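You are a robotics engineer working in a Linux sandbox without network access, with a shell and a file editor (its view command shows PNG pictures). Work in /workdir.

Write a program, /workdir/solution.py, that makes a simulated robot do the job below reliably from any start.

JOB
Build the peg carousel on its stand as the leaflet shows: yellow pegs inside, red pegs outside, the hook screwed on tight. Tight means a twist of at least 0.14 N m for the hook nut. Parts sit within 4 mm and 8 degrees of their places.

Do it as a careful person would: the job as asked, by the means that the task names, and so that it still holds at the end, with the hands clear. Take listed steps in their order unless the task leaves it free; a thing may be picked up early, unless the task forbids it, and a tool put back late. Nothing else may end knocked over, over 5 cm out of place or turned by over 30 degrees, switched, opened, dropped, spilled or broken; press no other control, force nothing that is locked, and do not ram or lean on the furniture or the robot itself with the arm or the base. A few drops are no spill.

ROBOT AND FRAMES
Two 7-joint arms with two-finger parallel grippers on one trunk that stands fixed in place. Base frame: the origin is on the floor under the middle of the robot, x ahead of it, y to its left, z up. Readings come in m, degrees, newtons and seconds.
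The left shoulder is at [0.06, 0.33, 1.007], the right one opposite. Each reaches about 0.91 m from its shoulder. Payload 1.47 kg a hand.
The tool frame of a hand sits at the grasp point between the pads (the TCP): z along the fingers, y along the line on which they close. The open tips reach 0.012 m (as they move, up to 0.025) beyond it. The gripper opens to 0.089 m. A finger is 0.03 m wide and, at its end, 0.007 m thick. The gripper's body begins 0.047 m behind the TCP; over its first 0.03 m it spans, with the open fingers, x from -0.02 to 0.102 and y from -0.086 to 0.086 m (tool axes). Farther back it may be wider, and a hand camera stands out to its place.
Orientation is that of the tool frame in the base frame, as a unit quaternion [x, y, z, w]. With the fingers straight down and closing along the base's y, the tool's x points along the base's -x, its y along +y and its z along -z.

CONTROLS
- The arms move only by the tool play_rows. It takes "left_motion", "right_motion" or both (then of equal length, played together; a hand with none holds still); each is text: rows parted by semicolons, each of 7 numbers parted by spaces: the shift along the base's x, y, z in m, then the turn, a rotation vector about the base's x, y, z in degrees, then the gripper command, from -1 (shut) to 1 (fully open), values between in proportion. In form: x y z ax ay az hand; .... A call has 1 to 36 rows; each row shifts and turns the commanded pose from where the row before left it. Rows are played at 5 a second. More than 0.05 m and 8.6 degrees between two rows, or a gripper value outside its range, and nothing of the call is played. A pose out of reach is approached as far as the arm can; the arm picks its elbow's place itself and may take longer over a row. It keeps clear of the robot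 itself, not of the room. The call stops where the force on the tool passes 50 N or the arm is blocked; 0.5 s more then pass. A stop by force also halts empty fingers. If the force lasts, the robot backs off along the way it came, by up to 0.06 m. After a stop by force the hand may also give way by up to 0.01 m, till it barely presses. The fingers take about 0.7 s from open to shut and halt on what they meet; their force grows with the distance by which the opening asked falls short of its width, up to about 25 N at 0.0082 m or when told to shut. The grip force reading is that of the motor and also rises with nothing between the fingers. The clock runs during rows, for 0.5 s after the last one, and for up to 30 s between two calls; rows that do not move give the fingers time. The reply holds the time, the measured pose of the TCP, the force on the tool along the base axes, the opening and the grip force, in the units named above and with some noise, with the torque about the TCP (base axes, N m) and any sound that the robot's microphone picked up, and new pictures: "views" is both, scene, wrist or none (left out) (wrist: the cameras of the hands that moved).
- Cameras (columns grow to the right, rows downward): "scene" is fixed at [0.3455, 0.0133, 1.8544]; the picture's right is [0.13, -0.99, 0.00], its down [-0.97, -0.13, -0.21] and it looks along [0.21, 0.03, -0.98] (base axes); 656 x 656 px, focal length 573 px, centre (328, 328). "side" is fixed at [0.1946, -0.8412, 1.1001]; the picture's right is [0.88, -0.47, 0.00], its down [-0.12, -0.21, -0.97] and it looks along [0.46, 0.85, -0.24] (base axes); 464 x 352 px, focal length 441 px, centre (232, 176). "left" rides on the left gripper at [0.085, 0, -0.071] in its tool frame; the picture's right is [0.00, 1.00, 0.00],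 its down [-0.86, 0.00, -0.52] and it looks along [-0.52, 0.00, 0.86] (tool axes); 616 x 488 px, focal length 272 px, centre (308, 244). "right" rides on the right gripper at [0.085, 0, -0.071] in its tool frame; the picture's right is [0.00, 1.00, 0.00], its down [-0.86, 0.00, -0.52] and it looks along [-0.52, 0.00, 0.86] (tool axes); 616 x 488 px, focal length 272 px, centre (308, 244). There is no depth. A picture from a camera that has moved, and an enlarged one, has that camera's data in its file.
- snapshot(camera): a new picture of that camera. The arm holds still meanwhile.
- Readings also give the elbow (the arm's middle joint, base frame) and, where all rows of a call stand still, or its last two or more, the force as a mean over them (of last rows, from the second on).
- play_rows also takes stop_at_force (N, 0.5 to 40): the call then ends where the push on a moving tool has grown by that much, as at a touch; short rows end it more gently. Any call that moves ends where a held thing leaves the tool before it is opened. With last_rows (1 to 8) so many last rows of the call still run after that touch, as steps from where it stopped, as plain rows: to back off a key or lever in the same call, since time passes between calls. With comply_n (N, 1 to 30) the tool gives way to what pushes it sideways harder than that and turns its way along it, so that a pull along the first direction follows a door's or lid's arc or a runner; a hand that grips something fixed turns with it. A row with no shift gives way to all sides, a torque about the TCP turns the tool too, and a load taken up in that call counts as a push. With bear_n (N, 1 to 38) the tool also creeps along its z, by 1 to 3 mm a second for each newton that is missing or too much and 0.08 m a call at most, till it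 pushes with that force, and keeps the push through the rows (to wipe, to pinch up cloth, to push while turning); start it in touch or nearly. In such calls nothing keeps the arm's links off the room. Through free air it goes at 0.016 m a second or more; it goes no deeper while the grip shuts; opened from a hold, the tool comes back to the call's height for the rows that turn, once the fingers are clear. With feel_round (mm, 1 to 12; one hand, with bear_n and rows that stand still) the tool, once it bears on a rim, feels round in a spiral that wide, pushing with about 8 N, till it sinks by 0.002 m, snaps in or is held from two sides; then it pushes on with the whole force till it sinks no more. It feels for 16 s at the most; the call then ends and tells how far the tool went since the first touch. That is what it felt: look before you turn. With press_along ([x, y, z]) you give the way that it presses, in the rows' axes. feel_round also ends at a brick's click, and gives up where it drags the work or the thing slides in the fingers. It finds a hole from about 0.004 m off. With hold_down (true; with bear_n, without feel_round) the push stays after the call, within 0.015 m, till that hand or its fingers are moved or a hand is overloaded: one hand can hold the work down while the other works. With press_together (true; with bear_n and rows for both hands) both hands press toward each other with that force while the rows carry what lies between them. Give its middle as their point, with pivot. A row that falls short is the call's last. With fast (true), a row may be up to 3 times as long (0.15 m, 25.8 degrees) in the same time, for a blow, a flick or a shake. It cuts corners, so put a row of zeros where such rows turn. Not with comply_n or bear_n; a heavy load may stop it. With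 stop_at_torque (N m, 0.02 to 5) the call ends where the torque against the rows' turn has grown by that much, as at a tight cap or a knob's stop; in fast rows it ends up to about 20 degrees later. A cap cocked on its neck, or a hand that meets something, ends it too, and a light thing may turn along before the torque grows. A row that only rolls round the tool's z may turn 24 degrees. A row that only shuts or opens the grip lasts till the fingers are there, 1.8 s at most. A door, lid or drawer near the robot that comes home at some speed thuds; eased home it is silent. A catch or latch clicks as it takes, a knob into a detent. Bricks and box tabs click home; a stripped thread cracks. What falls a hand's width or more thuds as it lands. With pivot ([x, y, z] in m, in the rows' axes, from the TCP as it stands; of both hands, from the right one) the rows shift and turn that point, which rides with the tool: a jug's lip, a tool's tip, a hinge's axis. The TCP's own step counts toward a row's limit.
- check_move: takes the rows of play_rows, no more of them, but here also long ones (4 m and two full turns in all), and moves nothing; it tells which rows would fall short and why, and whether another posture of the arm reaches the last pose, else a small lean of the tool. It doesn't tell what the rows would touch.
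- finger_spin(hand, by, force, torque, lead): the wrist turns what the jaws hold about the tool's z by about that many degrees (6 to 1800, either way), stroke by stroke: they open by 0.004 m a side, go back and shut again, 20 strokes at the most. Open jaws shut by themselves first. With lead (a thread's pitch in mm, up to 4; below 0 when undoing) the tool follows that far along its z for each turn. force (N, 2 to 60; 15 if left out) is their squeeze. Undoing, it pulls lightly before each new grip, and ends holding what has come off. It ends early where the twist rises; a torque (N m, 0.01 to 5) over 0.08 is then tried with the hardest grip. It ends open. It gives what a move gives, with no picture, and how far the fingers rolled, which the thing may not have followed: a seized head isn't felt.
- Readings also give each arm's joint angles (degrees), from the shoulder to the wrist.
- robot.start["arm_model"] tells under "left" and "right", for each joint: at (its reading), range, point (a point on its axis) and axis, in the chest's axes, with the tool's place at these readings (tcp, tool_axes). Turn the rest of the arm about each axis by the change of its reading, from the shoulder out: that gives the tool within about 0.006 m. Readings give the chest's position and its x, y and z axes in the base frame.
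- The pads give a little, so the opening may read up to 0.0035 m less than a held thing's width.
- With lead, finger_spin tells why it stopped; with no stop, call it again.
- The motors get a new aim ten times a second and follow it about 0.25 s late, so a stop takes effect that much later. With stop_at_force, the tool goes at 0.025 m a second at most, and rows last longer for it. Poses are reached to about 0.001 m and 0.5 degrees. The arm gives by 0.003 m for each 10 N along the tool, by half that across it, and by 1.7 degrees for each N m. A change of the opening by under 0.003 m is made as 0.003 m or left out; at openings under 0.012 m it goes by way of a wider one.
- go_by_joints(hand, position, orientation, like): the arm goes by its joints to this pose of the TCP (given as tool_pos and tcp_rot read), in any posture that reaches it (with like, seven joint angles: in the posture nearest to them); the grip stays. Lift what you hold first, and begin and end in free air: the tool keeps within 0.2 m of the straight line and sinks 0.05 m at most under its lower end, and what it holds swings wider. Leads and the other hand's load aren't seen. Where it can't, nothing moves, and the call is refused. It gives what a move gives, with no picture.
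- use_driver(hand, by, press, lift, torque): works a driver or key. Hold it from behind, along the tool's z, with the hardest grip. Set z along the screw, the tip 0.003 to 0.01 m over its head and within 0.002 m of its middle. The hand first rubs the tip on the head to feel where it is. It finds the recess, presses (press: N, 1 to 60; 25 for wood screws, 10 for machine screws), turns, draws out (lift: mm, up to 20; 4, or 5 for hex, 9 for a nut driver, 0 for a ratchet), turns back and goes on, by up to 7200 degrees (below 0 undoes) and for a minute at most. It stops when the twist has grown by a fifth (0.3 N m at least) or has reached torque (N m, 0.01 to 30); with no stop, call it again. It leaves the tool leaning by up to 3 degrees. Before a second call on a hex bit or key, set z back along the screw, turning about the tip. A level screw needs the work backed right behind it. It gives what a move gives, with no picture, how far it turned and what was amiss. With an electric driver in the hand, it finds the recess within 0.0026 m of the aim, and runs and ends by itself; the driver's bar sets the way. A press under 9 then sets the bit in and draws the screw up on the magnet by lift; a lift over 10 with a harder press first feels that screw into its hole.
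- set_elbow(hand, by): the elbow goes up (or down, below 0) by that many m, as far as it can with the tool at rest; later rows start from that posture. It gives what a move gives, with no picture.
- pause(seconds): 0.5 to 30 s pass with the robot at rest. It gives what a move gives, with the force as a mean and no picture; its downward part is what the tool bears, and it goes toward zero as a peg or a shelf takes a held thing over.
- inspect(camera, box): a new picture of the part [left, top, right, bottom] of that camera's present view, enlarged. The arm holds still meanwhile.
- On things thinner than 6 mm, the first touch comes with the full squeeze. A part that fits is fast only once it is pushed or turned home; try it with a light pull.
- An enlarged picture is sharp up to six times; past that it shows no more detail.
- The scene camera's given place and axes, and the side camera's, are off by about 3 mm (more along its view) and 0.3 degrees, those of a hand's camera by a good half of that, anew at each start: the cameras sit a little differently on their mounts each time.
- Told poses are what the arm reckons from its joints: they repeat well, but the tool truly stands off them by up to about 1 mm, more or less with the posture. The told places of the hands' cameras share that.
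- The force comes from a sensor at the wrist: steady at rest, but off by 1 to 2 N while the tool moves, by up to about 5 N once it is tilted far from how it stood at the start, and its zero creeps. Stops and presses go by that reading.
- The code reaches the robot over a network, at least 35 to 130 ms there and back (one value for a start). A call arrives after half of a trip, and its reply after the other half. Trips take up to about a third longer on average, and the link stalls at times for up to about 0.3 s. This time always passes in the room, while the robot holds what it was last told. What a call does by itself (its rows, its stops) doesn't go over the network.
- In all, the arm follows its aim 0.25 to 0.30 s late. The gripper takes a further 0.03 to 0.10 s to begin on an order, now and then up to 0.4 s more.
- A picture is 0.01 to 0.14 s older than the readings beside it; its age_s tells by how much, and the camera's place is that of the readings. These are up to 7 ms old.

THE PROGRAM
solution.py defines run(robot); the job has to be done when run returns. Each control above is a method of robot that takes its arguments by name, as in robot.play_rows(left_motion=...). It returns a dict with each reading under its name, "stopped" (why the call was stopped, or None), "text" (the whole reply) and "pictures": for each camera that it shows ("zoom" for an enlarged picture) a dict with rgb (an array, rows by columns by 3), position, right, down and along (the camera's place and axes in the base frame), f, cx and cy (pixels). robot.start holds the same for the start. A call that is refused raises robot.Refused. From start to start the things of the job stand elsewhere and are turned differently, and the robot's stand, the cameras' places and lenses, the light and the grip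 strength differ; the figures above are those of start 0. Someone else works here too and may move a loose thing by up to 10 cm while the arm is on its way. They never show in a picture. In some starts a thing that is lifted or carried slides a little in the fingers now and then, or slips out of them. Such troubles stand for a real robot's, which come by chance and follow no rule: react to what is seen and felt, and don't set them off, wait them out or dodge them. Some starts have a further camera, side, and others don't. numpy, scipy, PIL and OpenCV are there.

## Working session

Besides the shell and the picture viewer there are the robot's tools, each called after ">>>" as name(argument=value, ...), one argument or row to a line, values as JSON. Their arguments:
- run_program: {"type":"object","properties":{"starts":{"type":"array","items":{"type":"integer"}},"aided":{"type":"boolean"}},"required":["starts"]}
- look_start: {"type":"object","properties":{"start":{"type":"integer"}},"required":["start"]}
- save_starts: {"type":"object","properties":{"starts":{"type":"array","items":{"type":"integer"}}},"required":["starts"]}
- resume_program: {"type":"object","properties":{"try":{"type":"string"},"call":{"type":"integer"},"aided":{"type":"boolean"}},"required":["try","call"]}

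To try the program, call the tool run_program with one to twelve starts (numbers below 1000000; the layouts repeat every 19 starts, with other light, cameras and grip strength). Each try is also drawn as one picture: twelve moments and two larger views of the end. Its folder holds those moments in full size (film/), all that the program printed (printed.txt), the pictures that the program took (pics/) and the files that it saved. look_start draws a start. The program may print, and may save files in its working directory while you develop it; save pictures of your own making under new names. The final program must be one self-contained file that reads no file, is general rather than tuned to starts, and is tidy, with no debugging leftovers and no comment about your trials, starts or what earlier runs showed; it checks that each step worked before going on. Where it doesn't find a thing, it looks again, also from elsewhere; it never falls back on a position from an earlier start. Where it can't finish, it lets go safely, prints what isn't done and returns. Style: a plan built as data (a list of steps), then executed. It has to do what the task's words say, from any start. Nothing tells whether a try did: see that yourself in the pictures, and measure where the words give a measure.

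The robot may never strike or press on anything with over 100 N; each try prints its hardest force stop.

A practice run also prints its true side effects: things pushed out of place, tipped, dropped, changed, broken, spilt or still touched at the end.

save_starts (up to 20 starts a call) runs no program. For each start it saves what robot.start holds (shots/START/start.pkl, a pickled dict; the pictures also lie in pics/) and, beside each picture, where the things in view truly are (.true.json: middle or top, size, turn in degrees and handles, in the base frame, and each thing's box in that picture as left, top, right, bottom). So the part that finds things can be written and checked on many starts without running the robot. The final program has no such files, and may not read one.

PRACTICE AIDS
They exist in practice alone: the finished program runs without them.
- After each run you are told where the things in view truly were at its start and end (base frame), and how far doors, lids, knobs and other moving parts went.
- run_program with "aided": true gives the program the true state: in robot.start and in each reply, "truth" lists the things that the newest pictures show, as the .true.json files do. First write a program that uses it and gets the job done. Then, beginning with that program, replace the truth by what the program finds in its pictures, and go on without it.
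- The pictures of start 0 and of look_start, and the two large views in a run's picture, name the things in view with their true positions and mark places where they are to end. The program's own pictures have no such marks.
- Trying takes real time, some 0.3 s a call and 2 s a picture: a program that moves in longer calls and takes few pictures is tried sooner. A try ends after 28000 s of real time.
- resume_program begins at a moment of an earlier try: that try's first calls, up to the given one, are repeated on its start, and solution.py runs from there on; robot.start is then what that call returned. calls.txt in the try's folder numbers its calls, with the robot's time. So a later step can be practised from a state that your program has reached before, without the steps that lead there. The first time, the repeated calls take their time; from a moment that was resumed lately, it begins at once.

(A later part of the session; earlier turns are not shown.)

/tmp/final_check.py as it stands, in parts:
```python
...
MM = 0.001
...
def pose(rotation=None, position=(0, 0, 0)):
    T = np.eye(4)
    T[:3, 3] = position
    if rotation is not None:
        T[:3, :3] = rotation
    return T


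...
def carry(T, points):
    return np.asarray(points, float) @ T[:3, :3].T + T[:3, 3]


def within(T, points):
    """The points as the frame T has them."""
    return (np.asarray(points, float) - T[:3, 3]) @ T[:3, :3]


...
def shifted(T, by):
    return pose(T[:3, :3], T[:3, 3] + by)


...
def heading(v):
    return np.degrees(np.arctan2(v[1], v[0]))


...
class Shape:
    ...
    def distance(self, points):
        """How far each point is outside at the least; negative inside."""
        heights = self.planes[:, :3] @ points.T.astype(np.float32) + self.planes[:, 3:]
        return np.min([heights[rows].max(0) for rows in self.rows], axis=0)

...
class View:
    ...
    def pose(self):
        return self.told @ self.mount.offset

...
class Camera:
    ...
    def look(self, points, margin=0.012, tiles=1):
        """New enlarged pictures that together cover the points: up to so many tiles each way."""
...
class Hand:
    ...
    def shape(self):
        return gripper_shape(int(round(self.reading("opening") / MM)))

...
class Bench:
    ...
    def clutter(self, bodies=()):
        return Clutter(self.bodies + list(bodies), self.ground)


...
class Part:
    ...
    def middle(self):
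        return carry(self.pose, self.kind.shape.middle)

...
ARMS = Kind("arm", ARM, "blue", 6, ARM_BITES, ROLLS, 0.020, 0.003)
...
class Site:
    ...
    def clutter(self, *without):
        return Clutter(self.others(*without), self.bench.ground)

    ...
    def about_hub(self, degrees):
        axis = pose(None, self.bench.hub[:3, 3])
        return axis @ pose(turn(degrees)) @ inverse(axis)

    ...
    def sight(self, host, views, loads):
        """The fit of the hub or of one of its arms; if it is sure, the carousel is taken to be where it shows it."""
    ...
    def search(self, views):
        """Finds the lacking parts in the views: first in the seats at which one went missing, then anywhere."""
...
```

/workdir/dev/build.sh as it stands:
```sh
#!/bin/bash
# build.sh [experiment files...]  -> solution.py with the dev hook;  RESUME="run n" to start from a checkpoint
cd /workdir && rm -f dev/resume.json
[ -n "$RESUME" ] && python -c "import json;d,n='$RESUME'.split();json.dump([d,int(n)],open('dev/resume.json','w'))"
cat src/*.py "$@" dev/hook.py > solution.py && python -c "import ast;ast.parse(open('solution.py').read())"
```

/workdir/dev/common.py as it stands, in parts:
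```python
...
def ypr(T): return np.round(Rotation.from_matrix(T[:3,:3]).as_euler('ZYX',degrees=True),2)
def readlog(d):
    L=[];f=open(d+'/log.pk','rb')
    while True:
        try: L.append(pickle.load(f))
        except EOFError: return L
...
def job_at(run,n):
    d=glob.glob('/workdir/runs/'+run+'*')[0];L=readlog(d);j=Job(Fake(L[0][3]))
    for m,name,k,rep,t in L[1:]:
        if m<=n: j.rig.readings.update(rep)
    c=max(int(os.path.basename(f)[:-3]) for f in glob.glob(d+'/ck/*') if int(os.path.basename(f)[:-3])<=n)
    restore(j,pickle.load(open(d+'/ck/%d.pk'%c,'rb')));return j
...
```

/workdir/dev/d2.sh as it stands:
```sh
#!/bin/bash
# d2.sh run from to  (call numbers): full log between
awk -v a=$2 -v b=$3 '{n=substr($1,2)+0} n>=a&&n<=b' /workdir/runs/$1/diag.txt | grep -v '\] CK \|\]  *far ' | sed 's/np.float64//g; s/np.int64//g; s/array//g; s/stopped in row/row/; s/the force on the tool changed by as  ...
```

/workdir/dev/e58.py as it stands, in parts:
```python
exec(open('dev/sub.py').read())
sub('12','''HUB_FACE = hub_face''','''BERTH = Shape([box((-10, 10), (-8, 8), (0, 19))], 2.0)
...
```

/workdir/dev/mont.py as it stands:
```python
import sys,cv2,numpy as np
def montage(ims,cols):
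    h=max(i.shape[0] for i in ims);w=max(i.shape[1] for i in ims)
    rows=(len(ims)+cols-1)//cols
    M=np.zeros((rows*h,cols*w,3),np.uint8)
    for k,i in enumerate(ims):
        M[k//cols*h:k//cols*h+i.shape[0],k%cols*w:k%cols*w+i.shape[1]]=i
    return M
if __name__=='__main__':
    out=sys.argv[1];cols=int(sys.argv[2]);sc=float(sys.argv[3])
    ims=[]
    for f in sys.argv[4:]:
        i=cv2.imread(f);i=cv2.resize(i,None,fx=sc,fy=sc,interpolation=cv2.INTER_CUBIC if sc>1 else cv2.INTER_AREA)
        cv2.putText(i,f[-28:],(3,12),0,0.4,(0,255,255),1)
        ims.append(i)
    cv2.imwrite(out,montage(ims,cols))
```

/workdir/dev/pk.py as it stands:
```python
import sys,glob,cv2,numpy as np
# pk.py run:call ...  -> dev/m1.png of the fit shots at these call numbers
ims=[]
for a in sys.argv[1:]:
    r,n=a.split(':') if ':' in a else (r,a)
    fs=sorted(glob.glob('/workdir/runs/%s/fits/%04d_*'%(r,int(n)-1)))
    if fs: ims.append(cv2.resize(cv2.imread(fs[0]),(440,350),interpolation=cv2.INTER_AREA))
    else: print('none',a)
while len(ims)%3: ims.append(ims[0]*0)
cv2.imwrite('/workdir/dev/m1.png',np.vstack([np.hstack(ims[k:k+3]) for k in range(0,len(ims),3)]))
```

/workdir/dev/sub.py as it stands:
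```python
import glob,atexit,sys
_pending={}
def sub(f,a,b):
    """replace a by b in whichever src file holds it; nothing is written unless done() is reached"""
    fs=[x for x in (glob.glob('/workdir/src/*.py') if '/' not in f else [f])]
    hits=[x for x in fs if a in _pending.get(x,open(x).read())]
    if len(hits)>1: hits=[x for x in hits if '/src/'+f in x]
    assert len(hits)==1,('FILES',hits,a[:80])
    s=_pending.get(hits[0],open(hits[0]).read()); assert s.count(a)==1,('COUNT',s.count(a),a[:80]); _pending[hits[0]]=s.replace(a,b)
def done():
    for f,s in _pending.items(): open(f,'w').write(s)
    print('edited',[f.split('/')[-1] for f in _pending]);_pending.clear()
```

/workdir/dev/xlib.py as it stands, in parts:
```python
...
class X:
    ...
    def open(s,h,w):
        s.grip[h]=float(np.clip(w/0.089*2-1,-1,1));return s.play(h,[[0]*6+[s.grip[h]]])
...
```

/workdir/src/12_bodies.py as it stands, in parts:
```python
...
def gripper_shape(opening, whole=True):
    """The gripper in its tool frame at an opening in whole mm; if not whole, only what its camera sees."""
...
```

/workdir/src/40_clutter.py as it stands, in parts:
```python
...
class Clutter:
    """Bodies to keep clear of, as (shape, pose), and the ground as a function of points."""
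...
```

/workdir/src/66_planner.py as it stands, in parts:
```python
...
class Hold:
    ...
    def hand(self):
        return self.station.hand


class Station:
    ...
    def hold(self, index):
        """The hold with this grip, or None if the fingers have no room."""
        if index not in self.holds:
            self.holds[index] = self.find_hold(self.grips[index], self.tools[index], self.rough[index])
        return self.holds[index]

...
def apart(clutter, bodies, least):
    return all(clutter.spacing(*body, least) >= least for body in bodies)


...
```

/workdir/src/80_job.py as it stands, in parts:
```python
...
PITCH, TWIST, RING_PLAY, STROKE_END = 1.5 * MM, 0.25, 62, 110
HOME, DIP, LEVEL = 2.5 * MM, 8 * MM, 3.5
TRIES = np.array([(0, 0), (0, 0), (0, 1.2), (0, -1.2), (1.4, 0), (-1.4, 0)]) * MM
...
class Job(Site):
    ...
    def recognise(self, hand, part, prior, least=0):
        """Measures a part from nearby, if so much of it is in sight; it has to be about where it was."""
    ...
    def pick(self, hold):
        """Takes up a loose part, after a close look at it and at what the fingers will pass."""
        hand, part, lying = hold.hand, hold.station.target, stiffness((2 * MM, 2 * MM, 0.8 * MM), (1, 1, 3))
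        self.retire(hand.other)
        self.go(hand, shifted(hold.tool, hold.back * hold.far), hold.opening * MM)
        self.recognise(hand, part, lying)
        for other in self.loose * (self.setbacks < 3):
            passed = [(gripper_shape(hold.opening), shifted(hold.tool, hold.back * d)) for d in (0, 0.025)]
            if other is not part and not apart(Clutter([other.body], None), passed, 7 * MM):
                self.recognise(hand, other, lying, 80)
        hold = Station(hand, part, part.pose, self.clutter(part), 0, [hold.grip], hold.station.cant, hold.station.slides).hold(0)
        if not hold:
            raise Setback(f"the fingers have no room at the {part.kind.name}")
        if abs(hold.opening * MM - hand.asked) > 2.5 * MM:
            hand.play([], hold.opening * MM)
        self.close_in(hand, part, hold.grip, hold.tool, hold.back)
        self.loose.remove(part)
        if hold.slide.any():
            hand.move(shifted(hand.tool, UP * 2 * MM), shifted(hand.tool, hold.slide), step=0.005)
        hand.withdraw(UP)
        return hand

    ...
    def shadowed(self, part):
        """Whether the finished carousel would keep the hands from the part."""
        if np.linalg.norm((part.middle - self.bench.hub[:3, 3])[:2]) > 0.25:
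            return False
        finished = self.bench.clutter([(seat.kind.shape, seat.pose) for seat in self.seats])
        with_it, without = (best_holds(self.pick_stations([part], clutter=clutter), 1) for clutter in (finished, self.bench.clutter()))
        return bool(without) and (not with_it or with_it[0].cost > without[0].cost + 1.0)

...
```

```bash
cd /workdir && grep -n "SETBACK" runs/049_start15[0-6]/diag.txt | cut -c1-150; n=$(grep -m1 "stopped short" runs/049_start155/diag.txt | sed 's/^\[\([0-9]*\).*/\1/'); dev/d2.sh 049_start155 $((n-10)) $((n+75)) 190 | grep -v "refit [ar]\|refit yellow peg 0\.[5-9]" | head -50
```

```text
runs/049_start150/diag.txt:12:[71 116] SETBACK in measure_load : the hook cannot be made out in the fingers
runs/049_start150/diag.txt:25:[110 177] SETBACK in pick : the arm slipped out of the fingers
runs/049_start150/diag.txt:275:[530 967] SETBACK in recognise : the yellow peg is not where it was
runs/049_start151/diag.txt:52:[110 202] SETBACK in pick : the fingers have no room at the arm
runs/049_start151/diag.txt:139:[273 495] SETBACK in go : the hook slipped out of the fingers
runs/049_start152/diag.txt:47:[110 218] SETBACK in recognise : the arm seems to have another side up
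runs/049_start154/diag.txt:21:[80 149] SETBACK in pick : the yellow peg slipped out of the fingers
runs/049_start154/diag.txt:83:[188 323] SETBACK in pick : the arm slipped out of the fingers
runs/049_start154/diag.txt:294:[546 1062] SETBACK in measure_load : the yellow peg cannot be made out in the fingers
runs/049_start155/diag.txt:47:[106 190] SETBACK in recognise : the hook is not where it was
runs/049_start155/diag.txt:238:[432 831] SETBACK in close_in : the fingers were stopped short of the yellow peg
runs/049_start155/diag.txt:272:[494 933] SETBACK in close_in : the fingers were stopped short of the yellow peg
424 press -5.0 [-2.3, -2.1] [1.9 4. 5.1]
426 host [0.89] 176 [ 0.1 -0.7 -0.4 0. 0.1 0.1]
426 check yellow peg [0.71, 0.71, 0.09, 0.0] 33 beside 0.4 proud 0.2 askew 0.8
426 plan ('yellow peg', ([ 0.54 , -0.048, 0.799]), ([96., -0., 0.]), 'r [0, 0, 6] ax1 f1 p0 op7 lean0 c1.1', '->', 148, 'r [0, 0, 6] ax1 f1 p0 op14 lean0 c0.4', []) 3.7s
431 stop: row 6 (right hand): force
432 SETBACK in close_in : the fingers were stopped short of the yellow peg
434 level
436 star [0.72, 0.73, 0.63, 0.5, 0.69, 0.7, 0.73, 0.71, 0.59] 725 [-0.3 -0.9 -0.2 -0.4 -0.9 -1.5]
436 bench [0.5802 0.0398 0.8182] [30.1 0. 0. ] [-0.0202 0. -0.069 ]
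436 tighten
436 level
438 star [0.73, 0.74, 0.68, 0.64, 0.68, 0.7, 0.71, 0.73, 0.71] 718 [-0.4 -1.3 -0.3 -0.4 -0.9 -0.1]
446 look around [ 0.54 -0.048 0.749]
461 survey arm[] yellow peg[95, 95] red peg[93, 94, 94, 95, 97, 97] hook[]
461 plan ('yellow peg', ([ 0.54 , -0.048, 0.799]), ([96., -0., 0.]), 'r [0, 0, 6] ax1 f-1 p0 op4 lean0 c2.2', '->', 146, 'r [0, 0, 6] ax1 f-1 p0 op14 lean0 c0.4', []) 2.4s
466 seized 15.9 [0.8 0.9 0.2] 23.2
469 in hand 0.84 [-0.7 -0.1 0.5 0.5 0.5 -0. ]
469 host [0.88] 222 [ 0.9 -0.3 0.9 -0.4 0.6 0.3]
471 lined up 0.88 [ 1.1 0. 0.3 -0.4 0.6 0.3] left [-0.7 -1. 56.4 0.3 0.2 -0. ]
474 lowered, left 41.6 [-0.2 0.2 -0.2] [-0.2 0.01 0.01]
475 unlike [ 7.8 19.5 27.2 29.8 31.8] 4941
476 lowered, left 19.2 [ 0.3 -0.2 0. ] [-0.18 0.06 0.01]
477 unlike [10.9 32.5 35.5 37.6 37.8] 3577
480 host [0.83] 210 [ 0.9 -0.6 0.3 -0.1 0.6 -0. ]
480 check yellow peg [0.79, 0.79, 0.81, 0.82] 66 beside 0.2 proud 11.2 askew 0.6
485 press -5.0 [-3.7, -2.7] [3.5 3.9 6.2]
487 host [0.88] 193 [-0.2 -0.3 -1.2 -0.1 0.3 0.8]
487 check yellow peg [0.72, 0.6, 0.67, 0.57] 45 beside 0.2 proud 0.1 askew 0.4
487 plan ('yellow peg', ([0.458, 0.014, 0.799]), ([-143., -0., -0.]), 'l [0, 0, 6] ax1 f-1 p15 op4 lean15 c2.5', '->', -93, 'l [0, 0, 6] ax1 f-1 p15 op14 lean15 c0.3', []) 1.3s
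493 stop: row 6 (left hand): force
494 SETBACK in close_in : the fingers were stopped short of the yellow peg
495 level
497 star [0.73, 0.72, 0.72, 0.73, 0.73, 0.72, 0.72, 0.73, 0.74] 680 [-0.2 -0.3 0.6 -0. 0.5 0.5]
497 bench [0.5802 0.0398 0.8182] [30.1 0. 0. ] [-0.0202 0. -0.069 ]
497 tighten
497 level
499 star [0.71, 0.72, 0.73, 0.73, 0.73, 0.72, 0.72, 0.73, 0.74] 679 [-0.3 -0.4 0.4 -0. 0.5 -0. ]
507 look around [0.458 0.015 0.749]
```

```bash
cd /workdir && dev/d2.sh 049_start155 426 433 190; dev/d2.sh 049_start155 461 466 190;  dev/d2.sh 049_start155 487 495 190;  dev/d2.sh 049_start155 520 535 190 | grep -v "refit [ar]"; grep "park" runs/049_start155/diag.txt | cut -c1-120; python dev/pk.py 049_start155:429 464 491; python - <<'EOF'
exec(open('/workdir/dev/common.py').read())
L={x[0]:x for x in readlog('/workdir/runs/049_start155')}
for n,h,peg in ((430,'right',(0.54,-.048)),(464,'right',(0.54,-.048)),(492,'left',(.458,.014))):
    rep=L[n][3];j=job_at('049_start155',n);T=pose(Rotation.from_quat(rep[h+'_tcp_rot']).as_matrix(),rep[h+'_tool_pos']);op=round(rep[h+'_opening']*1e3)
    print(n,T[:3,3],ypr(T),op,rep[h+'_contact_force'],rep[h+'_torque'],rep['stopped'])
    for p in j.parts:
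        P=within(T,carry(p.pose,p.kind.shape.cloud));d=gripper_shape(op).distance(P)
        if d.min()<.012: print('   ',p.kind.name,p.pose[:3,3].round(3),'%.1f'%(d.min()*1e3),(P[d.argmin()]*1e3).round())
EOF
```

```text
426 host [0.89] 176 [ 0.1 -0.7 -0.4 0. 0.1 0.1]
426 check yellow peg [0.71, 0.71, 0.09, 0.0] 33 beside 0.4 proud 0.2 askew 0.8
426 plan ('yellow peg', ([ 0.54 , -0.048, 0.799]), ([96., -0., 0.]), 'r [0, 0, 6] ax1 f1 p0 op7 lean0 c1.1', '->', 148, 'r [0, 0, 6] ax1 f1 p0 op14 lean0 c0.4', []) 3.7s
429 refit yellow peg 0.96 116 [-0.7 -0.5 0.4 -0. 0.3 0.1]
431 stop: row 6 (right hand): force
432 SETBACK in close_in : the fingers were stopped short of the yellow peg
461 survey arm[] yellow peg[95, 95] red peg[93, 94, 94, 95, 97, 97] hook[]
461 plan ('yellow peg', ([ 0.54 , -0.048, 0.799]), ([96., -0., 0.]), 'r [0, 0, 6] ax1 f-1 p0 op4 lean0 c2.2', '->', 146, 'r [0, 0, 6] ax1 f-1 p0 op14 lean0 c0.4', []) 2.4s
463 refit yellow peg 0.96 116 [ 0.4 -0.1 0.5 -0.2 -0.2 -0.4]
466 seized 15.9 [0.8 0.9 0.2] 23.2
487 host [0.88] 193 [-0.2 -0.3 -1.2 -0.1 0.3 0.8]
487 check yellow peg [0.72, 0.6, 0.67, 0.57] 45 beside 0.2 proud 0.1 askew 0.4
487 plan ('yellow peg', ([0.458, 0.014, 0.799]), ([-143., -0., -0.]), 'l [0, 0, 6] ax1 f-1 p15 op4 lean15 c2.5', '->', -93, 'l [0, 0, 6] ax1 f-1 p15 op14 lean15 c0.3', []) 1.3s
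491 refit yellow peg 0.91 51 [-0.9 -0. -0.1 0.1 0.1 -0. ]
493 stop: row 6 (left hand): force
494 SETBACK in close_in : the fingers were stopped short of the yellow peg
495 level
522 survey arm[] yellow peg[93] red peg[93, 94, 94, 95, 97, 97] hook[]
522 plan ('yellow peg', ([0.459, 0.015, 0.799]), ([37., 0., -0.]), 'l [0, 0, 6] ax1 f-1 p345 op5 lean15 c1.9', '->', -92, 'l [0, 0, 6] ax1 f-1 p345 op14 lean15 c0.3', []) 1.7s
524 refit yellow peg 0.96 128 [ 0.3 0.1 0.6 0. -0.4 0.2]
527 seized 15.9 [-0.8 0. -0.7] 23.1
530 in hand 0.92 [ 1.1 -0.6 -0.4 1.3 -0.1 -0.5]
530 host [0.93] 241 [ 0.3 0.8 0.8 -0.1 0.8 0.9]
531 lined up 0.93 [ 0.4 1.7 0.1 -0.1 0.8 0.9] left [-0.6 -0.3 57.4 0.3 -0.1 -0. ]
535 lowered, left 42.1 [ 0.2 0. -0.2] [-0.01 -0.01 0.02]
[59 70] park arm [0.534 0.136 0.769]
[72 123] CK 71 parked True
none 464
430 [ 0.5413 -0.0488  0.8452] [ -84.32   -0.25 -179.77] 23 [-0.1, 0.6, 1.7] [-0.22, -0.02, -0.01] stopped in row 6 (right hand): the force on the tool changed by as much as was asked; the commanded pose now lies on the row's line, as far along as the tool got
    yellow peg [ 0.54  -0.048  0.799] 10.1 [-10.   7.  35.]
    arm [0.579 0.018 0.818] 2.2 [  0. -27.  15.]
464 [ 0.5404 -0.0473  0.8204] [ 95.52  -0.22 179.58] 20 [0.5, 1.6, 0.3] [-0.25, 0.09, 0.01] None
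    yellow peg [ 0.54  -0.048  0.799] 1.5 [ 7. -9. 19.]
    arm [0.579 0.018 0.818] 2.1 [-1. 25.  2.]
    hook [0.581 0.039 0.831] 11.2 [ 98.  33. -68.]
492 [0.4667 0.0198 0.8386] [-143.14  -14.64 -179.67] 20 [-0.7, 0.2, 2.3] [-0.16, -0.11, 0.04] stopped in row 6 (left hand): the force on the tool changed by as much as was asked; the commanded pose now lies on the row's line, as far along as the tool got
    yellow peg [0.458 0.014 0.799] 3.0 [-6.  8. 28.]
    arm [0.561 0.03  0.818] 1.1 [  8. -24.  11.]
    yellow peg [0.513 0.005 0.83 ] 5.2 [-19. -32.  -7.]
```

View /workdir/dev/m1.png

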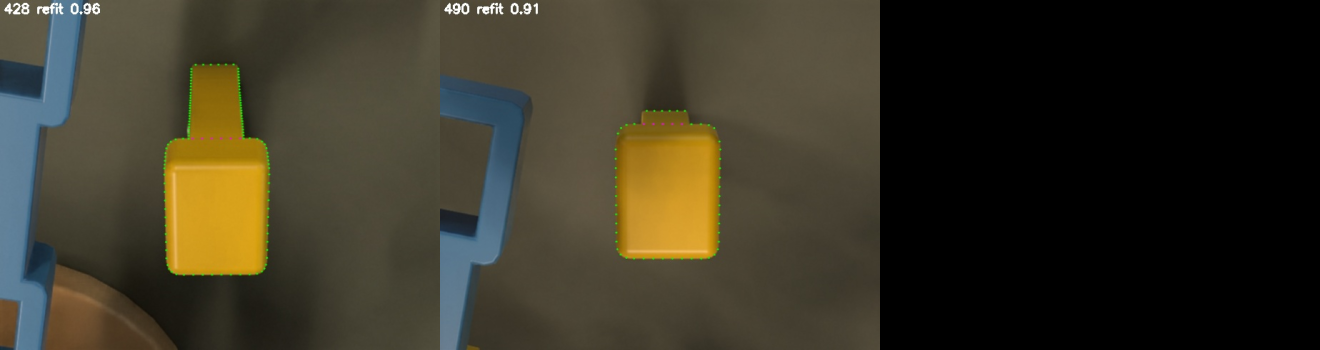

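```bash
cd /workdir && cat > dev/t40.py <<'EOF'
exec(open('/workdir/dev/common.py').read())
import re
log=shot=lambda *a:0
seen={}
for d in sorted(glob.glob('/workdir/runs/04[5679]_*')): seen[int(d.split('start')[1])%19]=d
for lay,d in sorted(seen.items()):
    run=os.path.basename(d);txt=open(d+'/diag.txt').read()
    n=int(re.search(r'CK (\d+) survey',txt)[1]);j=job_at(run,n)
    print(lay,run,[(p.kind.name[0],p.middle[:2].round(2).tolist()) for p in j.loose if j.shadowed(p)],'parked',re.findall(r'\[(\d+) \d+\] park (\w)',txt),flush=True)
EOF
python dev/t40.py > dev/o1.txt; cat > dev/e59.py <<'EOF'
exec(open('dev/sub.py').read())
sub('80','''        """Whether the finished carousel would keep the hands from the part."""''','''        """Whether the finished carousel would keep the hands from the part, also once the hook has dragged it round."""''')
sub('80','''        finished = self.bench.clutter([(seat.kind.shape, seat.pose) for seat in self.seats])
''','''        yaws = (0,) if self.groups["the stud"][0].home else (0, -STAND_PLAY - heading(self.hub.part.pose[:3, 0] @ self.bench.hub[:3, :3]))
        finished = self.bench.clutter([(seat.kind.shape, self.about_hub(yaw) @ seat.pose) for seat in self.seats for yaw in yaws])
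''')
sub('80','HOME, DIP, LEVEL = 2.5 * MM, 8 * MM, 3.5','HOME, DIP, LEVEL, STAND_PLAY = 2.5 * MM, 8 * MM, 3.5, 5')
sub('80','''        for other in self.loose * (self.setbacks < 3):
            passed = [(gripper_shape(hold.opening), shifted(hold.tool, hold.back * d)) for d in (0, 0.025)]
            if other is not part and not apart(Clutter([other.body], None), passed, 7 * MM):
                self.recognise(hand, other, lying, 80)
''','''        passed = [(gripper_shape(hold.opening), shifted(hold.tool, hold.back * d)) for d in (0, 0.025)]
        for other in self.parts * (self.setbacks < 3):
            if other is part or apart(Clutter([other.body], None), passed, 7 * MM):
                continue
            if other in self.loose:
                self.recognise(hand, other, lying, 80)
            elif other.kind is ARMS:
                self.sight(other, hand.camera.look(other.outline, 0.005), [])
''')
done()
EOF
python dev/e59.py; python dev/t40.py > dev/o2.txt; cat dev/o2.txt; diff dev/o1.txt dev/o2.txt | grep '^<'
```

```text
edited ['80_job.py']
0 049_start152 [('a', [0.63, 0.11])] parked [('59', 'a')]
1 049_start153 [('a', [0.63, 0.15]), ('y', [0.78, 0.03]), ('h', [0.55, -0.01])] parked [('60', 'y'), ('75', 'h')]
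2 049_start154 [('a', [0.66, 0.01]), ('y', [0.55, -0.05]), ('r', [0.55, -0.16])] parked [('59', 'a'), ('74', 'y'), ('411', 'r')]
3 049_start155 [('a', [0.58, 0.14]), ('y', [0.54, -0.05]), ('r', [0.63, -0.04])] parked [('59', 'a')]
4 049_start156 [('a', [0.62, 0.16]), ('y', [0.71, 0.11]), ('r', [0.78, -0.06])] parked [('143', 'a'), ('158', 'y'), ('293', 'r')]
5 046_start138 [('a', [0.69, 0.17]), ('y', [0.72, -0.08]), ('h', [0.6, -0.04])] parked [('61', 'a'), ('76', 'h')]
6 046_start139 [('a', [0.61, 0.07]), ('y', [0.5, -0.1])] parked [('57', 'a'), ('350', 'y')]
7 046_start140 [('a', [0.54, 0.21]), ('y', [0.71, 0.07]), ('y', [0.65, -0.05]), ('r', [0.67, 0.01]), ('h', [0.68, 0.23])] parked [('58', 'y'), ('74', 'y'), ('87', 'h'), ('224', 'a')]
8 047_start141 [('y', [0.71, -0.05]), ('h', [0.52, -0.03])] parked [('59', 'y'), ('88', 'h'), ('120', 'y'), ('425', 'y')]
9 047_start142 [('r', [0.61, -0.13]), ('h', [0.72, 0.01])] parked [('58', 'r'), ('71', 'h')]
10 047_start143 [('y', [0.66, 0.12]), ('h', [0.53, -0.06])] parked [('75', 'h'), ('352', 'y')]
11 047_start144 [('a', [0.58, 0.18]), ('y', [0.56, -0.03]), ('h', [0.67, -0.01])] parked [('58', 'a'), ('74', 'y'), ('88', 'h')]
12 047_start145 [('y', [0.55, -0.04]), ('r', [0.56, -0.07])] parked [('59', 'r'), ('318', 'y')]
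13 047_start146 [('y', [0.75, -0.07])] parked [('59', 'y')]
14 047_start147 [('y', [0.68, -0.02]), ('r', [0.75, 0.07])] parked [('58', 'y'), ('71', 'r'), ('159', 'h')]
15 047_start148 [('a', [0.5, 0.05]), ('y', [0.65, -0.08])] parked [('58', 'a'), ('71', 'y')]
16 049_start149 [('a', [0.54, 0.08]), ('y', [0.59, -0.15])] parked [('59', 'a'), ('73', 'y'), ('138', 'a')]
17 049_start150 [('a', [0.64, 0.18]), ('h', [0.53, 0.08])] parked [('61', 'h')]
18 049_start151 [('y', [0.68, -0.09]), ('h', [0.63, 0.1])] parked [('58', 'y'), ('147', 'h')]
< 1 049_start153 [('y', [0.78, 0.03]), ('h', [0.55, -0.01])] parked [('60', 'y'), ('75', 'h')]
< 2 049_start154 [('a', [0.66, 0.01]), ('y', [0.55, -0.05])] parked [('59', 'a'), ('74', 'y'), ('411', 'r')]
< 3 049_start155 [('a', [0.58, 0.14])] parked [('59', 'a')]
< 6 046_start139 [('a', [0.61, 0.07])] parked [('57', 'a'), ('350', 'y')]
< 7 046_start140 [('y', [0.71, 0.07]), ('y', [0.65, -0.05]), ('h', [0.68, 0.23])] parked [('58', 'y'), ('74', 'y'), ('87', 'h'), ('224', 'a')]
< 10 047_start143 [('h', [0.53, -0.06])] parked [('75', 'h'), ('352', 'y')]
< 17 049_start150 [('h', [0.53, 0.08])] parked [('61', 'h')]
< 18 049_start151 [('y', [0.68, -0.09])] parked [('58', 'y'), ('147', 'h')]
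```

```bash
cd /workdir && python dev/final.py /tmp/clean.py && dev/build.sh && echo built
```

```text
2635 lines; longest 140
built
```

>>> run_program(
  starts=[157,158,159,160,161,162,168,174],
)

```text
start 157: the program ran to its end; ended at 1513 s after 789 calls; force stops 0; side effects: none; picture: runs/050_start157/film.png
truly, at the start (base frame, m): carousel arm middle [0.728, 0.439, 0.767], turned 176.0 degrees; hanging peg middle [0.785, -0.253, 0.779], turned 15.0 degrees; hanging peg middle [0.638, -0.356, 0.779], turned -40.0 degrees; carousel arm middle [0.591, 0.454, 0.751], turned -131.0 degrees; hanging peg middle [0.76, -0.146, 0.779], turned -58.0 degrees; hanging peg middle [0.771, -0.216, 0.779], turned -156.0 degrees; carousel arm middle [0.675, 0.352, 0.768], turned 0.0 degrees; hanging peg middle [0.751, -0.305, 0.779], turned 117.0 degrees; hanging peg middle [0.536, 0.032, 0.779], turned 69.0 degrees; carousel arm middle [0.536, 0.312, 0.756], turned 128.0 degrees; hanging peg middle [0.528, -0.361, 0.779], turned 110.0 degrees; hanging peg middle [0.653, -0.256, 0.78], turned 1.0 degrees; carousel arm middle [0.675, 0.264, 0.768], turned 0.0 degrees; hanging peg middle [0.722, -0.076, 0.779], turned -153.0 degrees; hanging peg middle [0.525, -0.293, 0.779], turned 112.0 degrees; carousel arm middle [0.688, 0.172, 0.756], turned 106.0 degrees
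truly, at the end (base frame, m): carousel arm middle [0.685, 0.115, 0.815], turned 86.0 degrees; hanging peg middle [0.676, -0.036, 0.811], turned 84.0 degrees; hanging peg middle [0.577, 0.106, 0.811], turned 146.0 degrees; carousel arm middle [0.747, 0.073, 0.815], turned 26.0 degrees; hanging peg middle [0.685, 0.116, 0.811], turned 86.0 degrees; hanging peg middle [0.674, -0.082, 0.811], turned -90.0 degrees; carousel arm middle [0.742, 0.001, 0.815], turned -32.0 degrees; hanging peg middle [0.744, 0.0, 0.811], turned 146.0 degrees; hanging peg middle [0.783, -0.025, 0.811], turned 149.0 degrees; carousel arm middle [0.676, -0.034, 0.815], turned -93.0 degrees; hanging peg middle [0.748, 0.074, 0.811], turned -155.0 degrees; hanging peg middle [0.689, 0.162, 0.811], turned -94.0 degrees; carousel arm middle [0.613, 0.007, 0.815], turned -154.0 degrees; hanging peg middle [0.616, 0.082, 0.811], turned 147.0 degrees; hanging peg middle [0.79, 0.094, 0.811], turned -155.0 degrees; carousel arm middle [0.617, 0.081, 0.815], turned 148.0 degrees
Setback: the arm slipped out of the fingers.
The carousel is built.
real 2415 s, cpu 167 s, calls 790

start 158: the program ran to its end; ended at 1381 s after 711 calls; force stops 0; side effects: none; picture: runs/050_start158/film.png
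truly, at the start (base frame, m): carousel arm middle [0.625, 0.34, 0.768], turned 0.0 degrees; hanging peg middle [0.647, -0.46, 0.779], turned -24.0 degrees; hanging peg middle [0.733, -0.345, 0.779], turned 9.0 degrees; carousel arm middle [0.735, 0.209, 0.756], turned 101.0 degrees; hanging peg middle [0.495, -0.102, 0.779], turned -11.0 degrees; hanging peg middle [0.737, -0.302, 0.779], turned -159.0 degrees; carousel arm middle [0.538, 0.229, 0.77], turned -27.0 degrees; hanging peg middle [0.459, -0.345, 0.779], turned 99.0 degrees; hanging peg middle [0.737, -0.213, 0.779], turned 27.0 degrees; carousel arm middle [0.552, 0.285, 0.769], turned 1.0 degrees; hanging peg middle [0.469, -0.297, 0.779], turned 81.0 degrees; hanging peg middle [0.508, -0.47, 0.779], turned -118.0 degrees; carousel arm middle [0.625, 0.164, 0.768], turned 0.0 degrees; hanging peg middle [0.541, -0.213, 0.779], turned -20.0 degrees; hanging peg middle [0.735, -0.41, 0.779], turned -57.0 degrees; carousel arm middle [0.609, 0.075, 0.758], turned 53.0 degrees
truly, at the end (base frame, m): carousel arm middle [0.691, -0.102, 0.815], turned -35.0 degrees; hanging peg middle [0.693, -0.103, 0.811], turned -40.0 degrees; hanging peg middle [0.527, 0.006, 0.811], turned -35.0 degrees; carousel arm middle [0.625, -0.134, 0.815], turned -94.0 degrees; hanging peg middle [0.566, -0.019, 0.811], turned 148.0 degrees; hanging peg middle [0.731, -0.13, 0.811], turned 144.0 degrees; carousel arm middle [0.564, -0.093, 0.815], turned -153.0 degrees; hanging peg middle [0.699, -0.027, 0.811], turned 27.0 degrees; hanging peg middle [0.622, -0.182, 0.811], turned 86.0 degrees; carousel arm middle [0.697, -0.028, 0.815], turned 25.0 degrees; hanging peg middle [0.635, 0.016, 0.811], turned -94.0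 degrees; hanging peg middle [0.741, -0.007, 0.811], turned 25.0 degrees; carousel arm middle [0.568, -0.02, 0.815], turned 148.0 degrees; hanging peg middle [0.562, -0.094, 0.811], turned 27.0 degrees; hanging peg middle [0.521, -0.115, 0.811], turned 29.0 degrees; carousel arm middle [0.635, 0.014, 0.815], turned 87.0 degrees
The carousel is built.
real 2287 s, cpu 154 s, calls 712

start 159: the program ran to its end; ended at 1899 s after 998 calls; force stops 0; side effects: none; picture: runs/050_start159/film.png
truly, at the start (base frame, m): carousel arm middle [0.625, 0.49, 0.768], turned 0.0 degrees; hanging peg middle [0.653, -0.311, 0.779], turned -26.0 degrees; hanging peg middle [0.451, -0.284, 0.779], turned 139.0 degrees; carousel arm middle [0.5, 0.456, 0.756], turned -95.0 degrees; hanging peg middle [0.654, -0.05, 0.779], turned 14.0 degrees; hanging peg middle [0.674, -0.188, 0.756], turned 4.0 degrees; carousel arm middle [0.741, 0.334, 0.756], turned -65.0 degrees; hanging peg middle [0.747, -0.23, 0.756], turned -81.0 degrees; hanging peg middle [0.674, 0.008, 0.779], turned -9.0 degrees; carousel arm middle [0.619, 0.411, 0.758], turned 91.0 degrees; hanging peg middle [0.728, -0.167, 0.779], turned -157.0 degrees; hanging peg middle [0.546, -0.167, 0.769], turned 119.0 degrees; carousel arm middle [0.625, 0.314, 0.768], turned 0.0 degrees; hanging peg middle [0.713, 0.066, 0.779], turned 104.0 degrees; hanging peg middle [0.68, -0.23, 0.757], turned -132.0 degrees; carousel arm middle [0.537, 0.207, 0.756], turned 109.0 degrees
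truly, at the end (base frame, m): carousel arm middle [0.633, 0.164, 0.815], turned 88.0 degrees; hanging peg middle [0.562, 0.056, 0.811], turned 26.0 degrees; hanging peg middle [0.74, 0.144, 0.811], turned -151.0 degrees; carousel arm middle [0.567, 0.13, 0.815], turned 147.0 degrees; hanging peg middle [0.566, 0.131, 0.811], turned 147.0 degrees; hanging peg middle [0.732, 0.024, 0.811], turned -33.0 degrees; carousel arm middle [0.697, 0.123, 0.815], turned 26.0 degrees; hanging peg middle [0.625, 0.014, 0.811], turned 85.0 degrees; hanging peg middle [0.622, -0.032, 0.811], turned 88.0 degrees; carousel arm middle [0.692, 0.049, 0.815], turned -33.0 degrees; hanging peg middle [0.698, 0.124, 0.811], turned -155.0 degrees; hanging peg middle [0.635, 0.213, 0.811], turned -92.0 degrees; carousel arm middle [0.563, 0.057, 0.815], turned -154.0 degrees; hanging peg middle [0.694, 0.049, 0.811], turned -35.0 degrees; hanging peg middle [0.527, 0.156, 0.811], turned 148.0 degrees; carousel arm middle [0.625, 0.016, 0.815], turned -94.0 degrees
Setback: the yellow peg slipped out of the fingers.
Setback: the fingers have no room at the red peg.
Setback: the fingers have no room at the red peg.
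The carousel is built.
real 2907 s, cpu 266 s, calls 999

start 160: the program ran to its end; ended at 1359 s after 769 calls; force stops 0; side effects: none; picture: runs/050_start160/film.png
truly, at the start (base frame, m): carousel arm middle [0.574, 0.352, 0.778], turned -28.0 degrees; hanging peg middle [0.467, -0.304, 0.779], turned -83.0 degrees; hanging peg middle [0.668, -0.33, 0.779], turned 95.0 degrees; carousel arm middle [0.722, 0.325, 0.756], turned 162.0 degrees; hanging peg middle [0.473, -0.175, 0.779], turned 167.0 degrees; hanging peg middle [0.712, -0.243, 0.779], turned -99.0 degrees; carousel arm middle [0.496, 0.329, 0.756], turned -90.0 degrees; hanging peg middle [0.676, -0.417, 0.779], turned 165.0 degrees; hanging peg middle [0.611, -0.184, 0.779], turned -33.0 degrees; carousel arm middle [0.625, 0.258, 0.768], turned 0.0 degrees; hanging peg middle [0.465, -0.228, 0.779], turned 30.0 degrees; hanging peg middle [0.503, -0.422, 0.779], turned 28.0 degrees; carousel arm middle [0.506, 0.22, 0.756], turned -173.0 degrees; hanging peg middle [0.709, -0.053, 0.779], turned 50.0 degrees; hanging peg middle [0.71, -0.306, 0.779], turned 37.0 degrees; carousel arm middle [0.605, 0.127, 0.756], turned -114.0 degrees
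truly, at the end (base frame, m): carousel arm middle [0.564, -0.044, 0.815], turned -153.0 degrees; hanging peg middle [0.566, 0.031, 0.811], turned -36.0 degrees; hanging peg middle [0.633, 0.113, 0.811], turned -90.0 degrees; carousel arm middle [0.695, 0.026, 0.815], turned 29.0 degrees; hanging peg middle [0.626, -0.086, 0.811], turned 84.0 degrees; hanging peg middle [0.521, -0.066, 0.812], turned 27.0 degrees; carousel arm middle [0.567, 0.03, 0.815], turned 147.0 degrees; hanging peg middle [0.563, -0.045, 0.811], turned -157.0 degrees; hanging peg middle [0.737, 0.049, 0.811], turned 30.0 degrees; carousel arm middle [0.694, -0.048, 0.815], turned -30.0 degrees; hanging peg middle [0.697, 0.027, 0.811], turned 30.0 degrees; hanging peg middle [0.736, -0.071, 0.811], turned -32.0 degrees; carousel arm middle [0.627, -0.084, 0.815], turned -93.0 degrees; hanging peg middle [0.632, 0.067, 0.811], turned 93.0 degrees; hanging peg middle [0.527, 0.056, 0.811], turned 148.0 degrees; carousel arm middle [0.632, 0.065, 0.815], turned 89.0 degrees
Setback: the fingers have no room at the arm.
Setback: the fingers have no room at the arm.
The carousel is built.
real 2260 s, cpu 174 s, calls 770

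start 161: the program ran to its end; ended at 1719 s after 920 calls; force stops 0; side effects: none; picture: runs/050_start161/film.png
truly, at the start (base frame, m): carousel arm middle [0.597, 0.335, 0.77], turned 135.0 degrees; hanging peg middle [0.741, -0.277, 0.779], turned 14.0 degrees; hanging peg middle [0.733, -0.229, 0.779], turned -30.0 degrees; carousel arm middle [0.731, 0.346, 0.754], turned -1.0 degrees; hanging peg middle [0.666, -0.126, 0.779], turned -102.0 degrees; hanging peg middle [0.678, -0.44, 0.779], turned -94.0 degrees; carousel arm middle [0.499, 0.282, 0.756], turned 120.0 degrees; hanging peg middle [0.488, -0.36, 0.779], turned 47.0 degrees; hanging peg middle [0.614, -0.132, 0.779], turned 42.0 degrees; carousel arm middle [0.625, 0.258, 0.768], turned 0.0 degrees; hanging peg middle [0.479, -0.247, 0.779], turned 134.0 degrees; hanging peg middle [0.449, -0.301, 0.779], turned 31.0 degrees; carousel arm middle [0.625, 0.214, 0.768], turned 0.0 degrees; hanging peg middle [0.702, -0.17, 0.779], turned 35.0 degrees; hanging peg middle [0.681, -0.36, 0.779], turned 76.0 degrees; carousel arm middle [0.557, 0.142, 0.756], turned 133.0 degrees
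truly, at the end (base frame, m): carousel arm middle [0.634, 0.064, 0.815], turned 88.0 degrees; hanging peg middle [0.693, -0.052, 0.811], turned -29.0 degrees; hanging peg middle [0.521, -0.066, 0.811], turned 25.0 degrees; carousel arm middle [0.567, 0.03, 0.815], turned 148.0 degrees; hanging peg middle [0.699, 0.024, 0.811], turned 25.0 degrees; hanging peg middle [0.622, -0.133, 0.811], turned -93.0 degrees; carousel arm middle [0.564, -0.044, 0.815], turned -153.0 degrees; hanging peg middle [0.634, 0.066, 0.811], turned -90.0 degrees; hanging peg middle [0.74, 0.045, 0.811], turned -158.0 degrees; carousel arm middle [0.625, -0.084, 0.815], turned -94.0 degrees; hanging peg middle [0.562, -0.045, 0.811], turned 24.0 degrees; hanging peg middle [0.527, 0.056, 0.811], turned 142.0 degrees; carousel arm middle [0.692, -0.051, 0.815], turned -34.0 degrees; hanging peg middle [0.566, 0.031, 0.811], turned 148.0 degrees; hanging peg middle [0.636, 0.112, 0.811], turned -92.0 degrees; carousel arm middle [0.697, 0.023, 0.815], turned 27.0 degrees
Setback: the arm cannot be looked at from aside.
Setback: the left arm has no free way.
Setback: the yellow peg slipped out of the fingers.
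The carousel is built.
real 2703 s, cpu 252 s, calls 921

start 162: the program ran to its end; ended at 1312 s after 690 calls; force stops 0; side effects: none; picture: runs/050_start162/film.png
truly, at the start (base frame, m): carousel arm middle [0.608, 0.424, 0.752], turned 110.0 degrees; hanging peg middle [0.564, -0.353, 0.779], turned 88.0 degrees; hanging peg middle [0.57, -0.455, 0.77], turned -91.0 degrees; carousel arm middle [0.633, 0.295, 0.78], turned 172.0 degrees; hanging peg middle [0.659, 0.123, 0.779], turned 166.0 degrees; hanging peg middle [0.479, -0.295, 0.779], turned -79.0 degrees; carousel arm middle [0.5, 0.231, 0.756], turned 41.0 degrees; hanging peg middle [0.682, -0.43, 0.779], turned -162.0 degrees; hanging peg middle [0.517, 0.003, 0.779], turned 126.0 degrees; carousel arm middle [0.625, 0.258, 0.768], turned 0.0 degrees; hanging peg middle [0.454, -0.362, 0.779], turned 3.0 degrees; hanging peg middle [0.536, -0.403, 0.779], turned -140.0 degrees; carousel arm middle [0.625, 0.214, 0.768], turned 0.0 degrees; hanging peg middle [0.493, -0.161, 0.779], turned -3.0 degrees; hanging peg middle [0.729, -0.282, 0.779], turned -148.0 degrees; carousel arm middle [0.555, 0.109, 0.756], turned 97.0 degrees
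truly, at the end (base frame, m): carousel arm middle [0.624, -0.084, 0.815], turned -95.0 degrees; hanging peg middle [0.634, 0.067, 0.811], turned -93.0 degrees; hanging peg middle [0.636, 0.113, 0.811], turned -93.0 degrees; carousel arm middle [0.692, -0.051, 0.815], turned -34.0 degrees; hanging peg middle [0.624, -0.086, 0.811], turned -94.0 degrees; hanging peg middle [0.739, 0.045, 0.811], turned 25.0 degrees; carousel arm middle [0.697, 0.024, 0.815], turned 27.0 degrees; hanging peg middle [0.693, -0.052, 0.811], turned -39.0 degrees; hanging peg middle [0.519, -0.061, 0.811], turned -154.0 degrees; carousel arm middle [0.634, 0.065, 0.815], turned 87.0 degrees; hanging peg middle [0.566, 0.033, 0.811], turned 144.0 degrees; hanging peg middle [0.528, 0.059, 0.811], turned -34.0 degrees; carousel arm middle [0.563, -0.041, 0.815], turned -155.0 degrees; hanging peg middle [0.561, -0.042, 0.811], turned 26.0 degrees; hanging peg middle [0.732, -0.078, 0.811], turned 146.0 degrees; carousel arm middle [0.568, 0.032, 0.815], turned 146.0 degrees
The carousel is built.
real 2187 s, cpu 155 s, calls 691

start 168: the program ran to its end; ended at 1516 s after 765 calls; force stops 0; side effects: none; picture: runs/050_start168/film.png
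truly, at the start (base frame, m): carousel arm middle [0.637, 0.365, 0.769], turned 155.0 degrees; hanging peg middle [0.659, -0.379, 0.779], turned 106.0 degrees; hanging peg middle [0.654, -0.433, 0.779], turned -105.0 degrees; carousel arm middle [0.468, 0.199, 0.756], turned 77.0 degrees; hanging peg middle [0.595, -0.156, 0.779], turned -3.0 degrees; hanging peg middle [0.387, -0.353, 0.77], turned -19.0 degrees; carousel arm middle [0.507, 0.35, 0.769], turned 34.0 degrees; hanging peg middle [0.44, -0.324, 0.779], turned -75.0 degrees; hanging peg middle [0.51, -0.106, 0.779], turned -174.0 degrees; carousel arm middle [0.745, 0.254, 0.754], turned 130.0 degrees; hanging peg middle [0.679, -0.23, 0.779], turned -148.0 degrees; hanging peg middle [0.602, -0.448, 0.779], turned 157.0 degrees; carousel arm middle [0.575, 0.214, 0.768], turned 0.0 degrees; hanging peg middle [0.674, -0.152, 0.779], turned 68.0 degrees; hanging peg middle [0.605, -0.415, 0.779], turned -173.0 degrees; carousel arm middle [0.542, 0.076, 0.756], turned -22.0 degrees
truly, at the end (base frame, m): carousel arm middle [0.646, 0.025, 0.815], turned 28.0 degrees; hanging peg middle [0.647, 0.025, 0.811], turned -156.0 degrees; hanging peg middle [0.476, 0.055, 0.811], turned 150.0 degrees; carousel arm middle [0.517, 0.03, 0.815], turned 148.0 degrees; hanging peg middle [0.516, 0.031, 0.811], turned 148.0 degrees; hanging peg middle [0.683, -0.075, 0.811], turned -29.0 degrees; carousel arm middle [0.576, -0.084, 0.815], turned -93.0 degrees; hanging peg middle [0.512, -0.044, 0.811], turned 27.0 degrees; hanging peg middle [0.688, 0.047, 0.811], turned -150.0 degrees; carousel arm middle [0.514, -0.043, 0.815], turned -153.0 degrees; hanging peg middle [0.576, -0.086, 0.811], turned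 87.0 degrees; hanging peg middle [0.585, 0.113, 0.811], turned -92.0 degrees; carousel arm middle [0.583, 0.065, 0.815], turned 88.0 degrees; hanging peg middle [0.644, -0.05, 0.811], turned -32.0 degrees; hanging peg middle [0.574, -0.132, 0.811], turned 88.0 degrees; carousel arm middle [0.643, -0.05, 0.815], turned -32.0 degrees
Setback: the arm slipped out of the fingers.
Setback: the fingers have no room at the red peg.
The carousel is built.
real 2412 s, cpu 188 s, calls 766

start 174: the program ran to its end; ended at 1275 s after 671 calls; force stops 0; side effects: none; picture: runs/050_start174/film.png
truly, at the start (base frame, m): carousel arm middle [0.679, 0.394, 0.756], turned 99.0 degrees; hanging peg middle [0.468, -0.37, 0.779], turned -113.0 degrees; hanging peg middle [0.563, -0.256, 0.779], turned -177.0 degrees; carousel arm middle [0.571, 0.445, 0.751], turned -85.0 degrees; hanging peg middle [0.458, 0.016, 0.779], turned 37.0 degrees; hanging peg middle [0.636, -0.304, 0.779], turned -155.0 degrees; carousel arm middle [0.465, 0.455, 0.756], turned -176.0 degrees; hanging peg middle [0.509, -0.394, 0.779], turned 155.0 degrees; hanging peg middle [0.63, -0.038, 0.779], turned 180.0 degrees; carousel arm middle [0.634, 0.287, 0.756], turned -92.0 degrees; hanging peg middle [0.409, -0.364, 0.779], turned -5.0 degrees; hanging peg middle [0.548, -0.365, 0.779], turned 19.0 degrees; carousel arm middle [0.449, 0.299, 0.756], turned 52.0 degrees; hanging peg middle [0.54, -0.048, 0.779], turned 96.0 degrees; hanging peg middle [0.627, -0.24, 0.779], turned -118.0 degrees; carousel arm middle [0.584, 0.14, 0.756], turned 3.0 degrees
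truly, at the end (base frame, m): carousel arm middle [0.646, 0.075, 0.815], turned 27.0 degrees; hanging peg middle [0.644, 0.0, 0.811], turned -33.0 degrees; hanging peg middle [0.684, -0.024, 0.811], turned -37.0 degrees; carousel arm middle [0.576, -0.034, 0.815], turned -93.0 degrees; hanging peg middle [0.584, 0.117, 0.811], turned 83.0 degrees; hanging peg middle [0.586, 0.162, 0.811], turned -88.0 degrees; carousel arm middle [0.584, 0.115, 0.815], turned 87.0 degrees; hanging peg middle [0.516, 0.081, 0.811], turned -32.0 degrees; hanging peg middle [0.688, 0.096, 0.811], turned 27.0 degrees; carousel arm middle [0.517, 0.08, 0.815], turned 148.0 degrees; hanging peg middle [0.512, 0.005, 0.811], turned 30.0 degrees; hanging peg middle [0.574, -0.082, 0.811], turned -93.0 degrees; carousel arm middle [0.643, 0.001, 0.815], turned -32.0 degrees; hanging peg middle [0.576, -0.036, 0.811], turned 82.0 degrees; hanging peg middle [0.476, 0.105, 0.811], turned -34.0 degrees; carousel arm middle [0.514, 0.006, 0.815], turned -152.0 degrees
The carousel is built.
real 2128 s, cpu 157 s, calls 672
```

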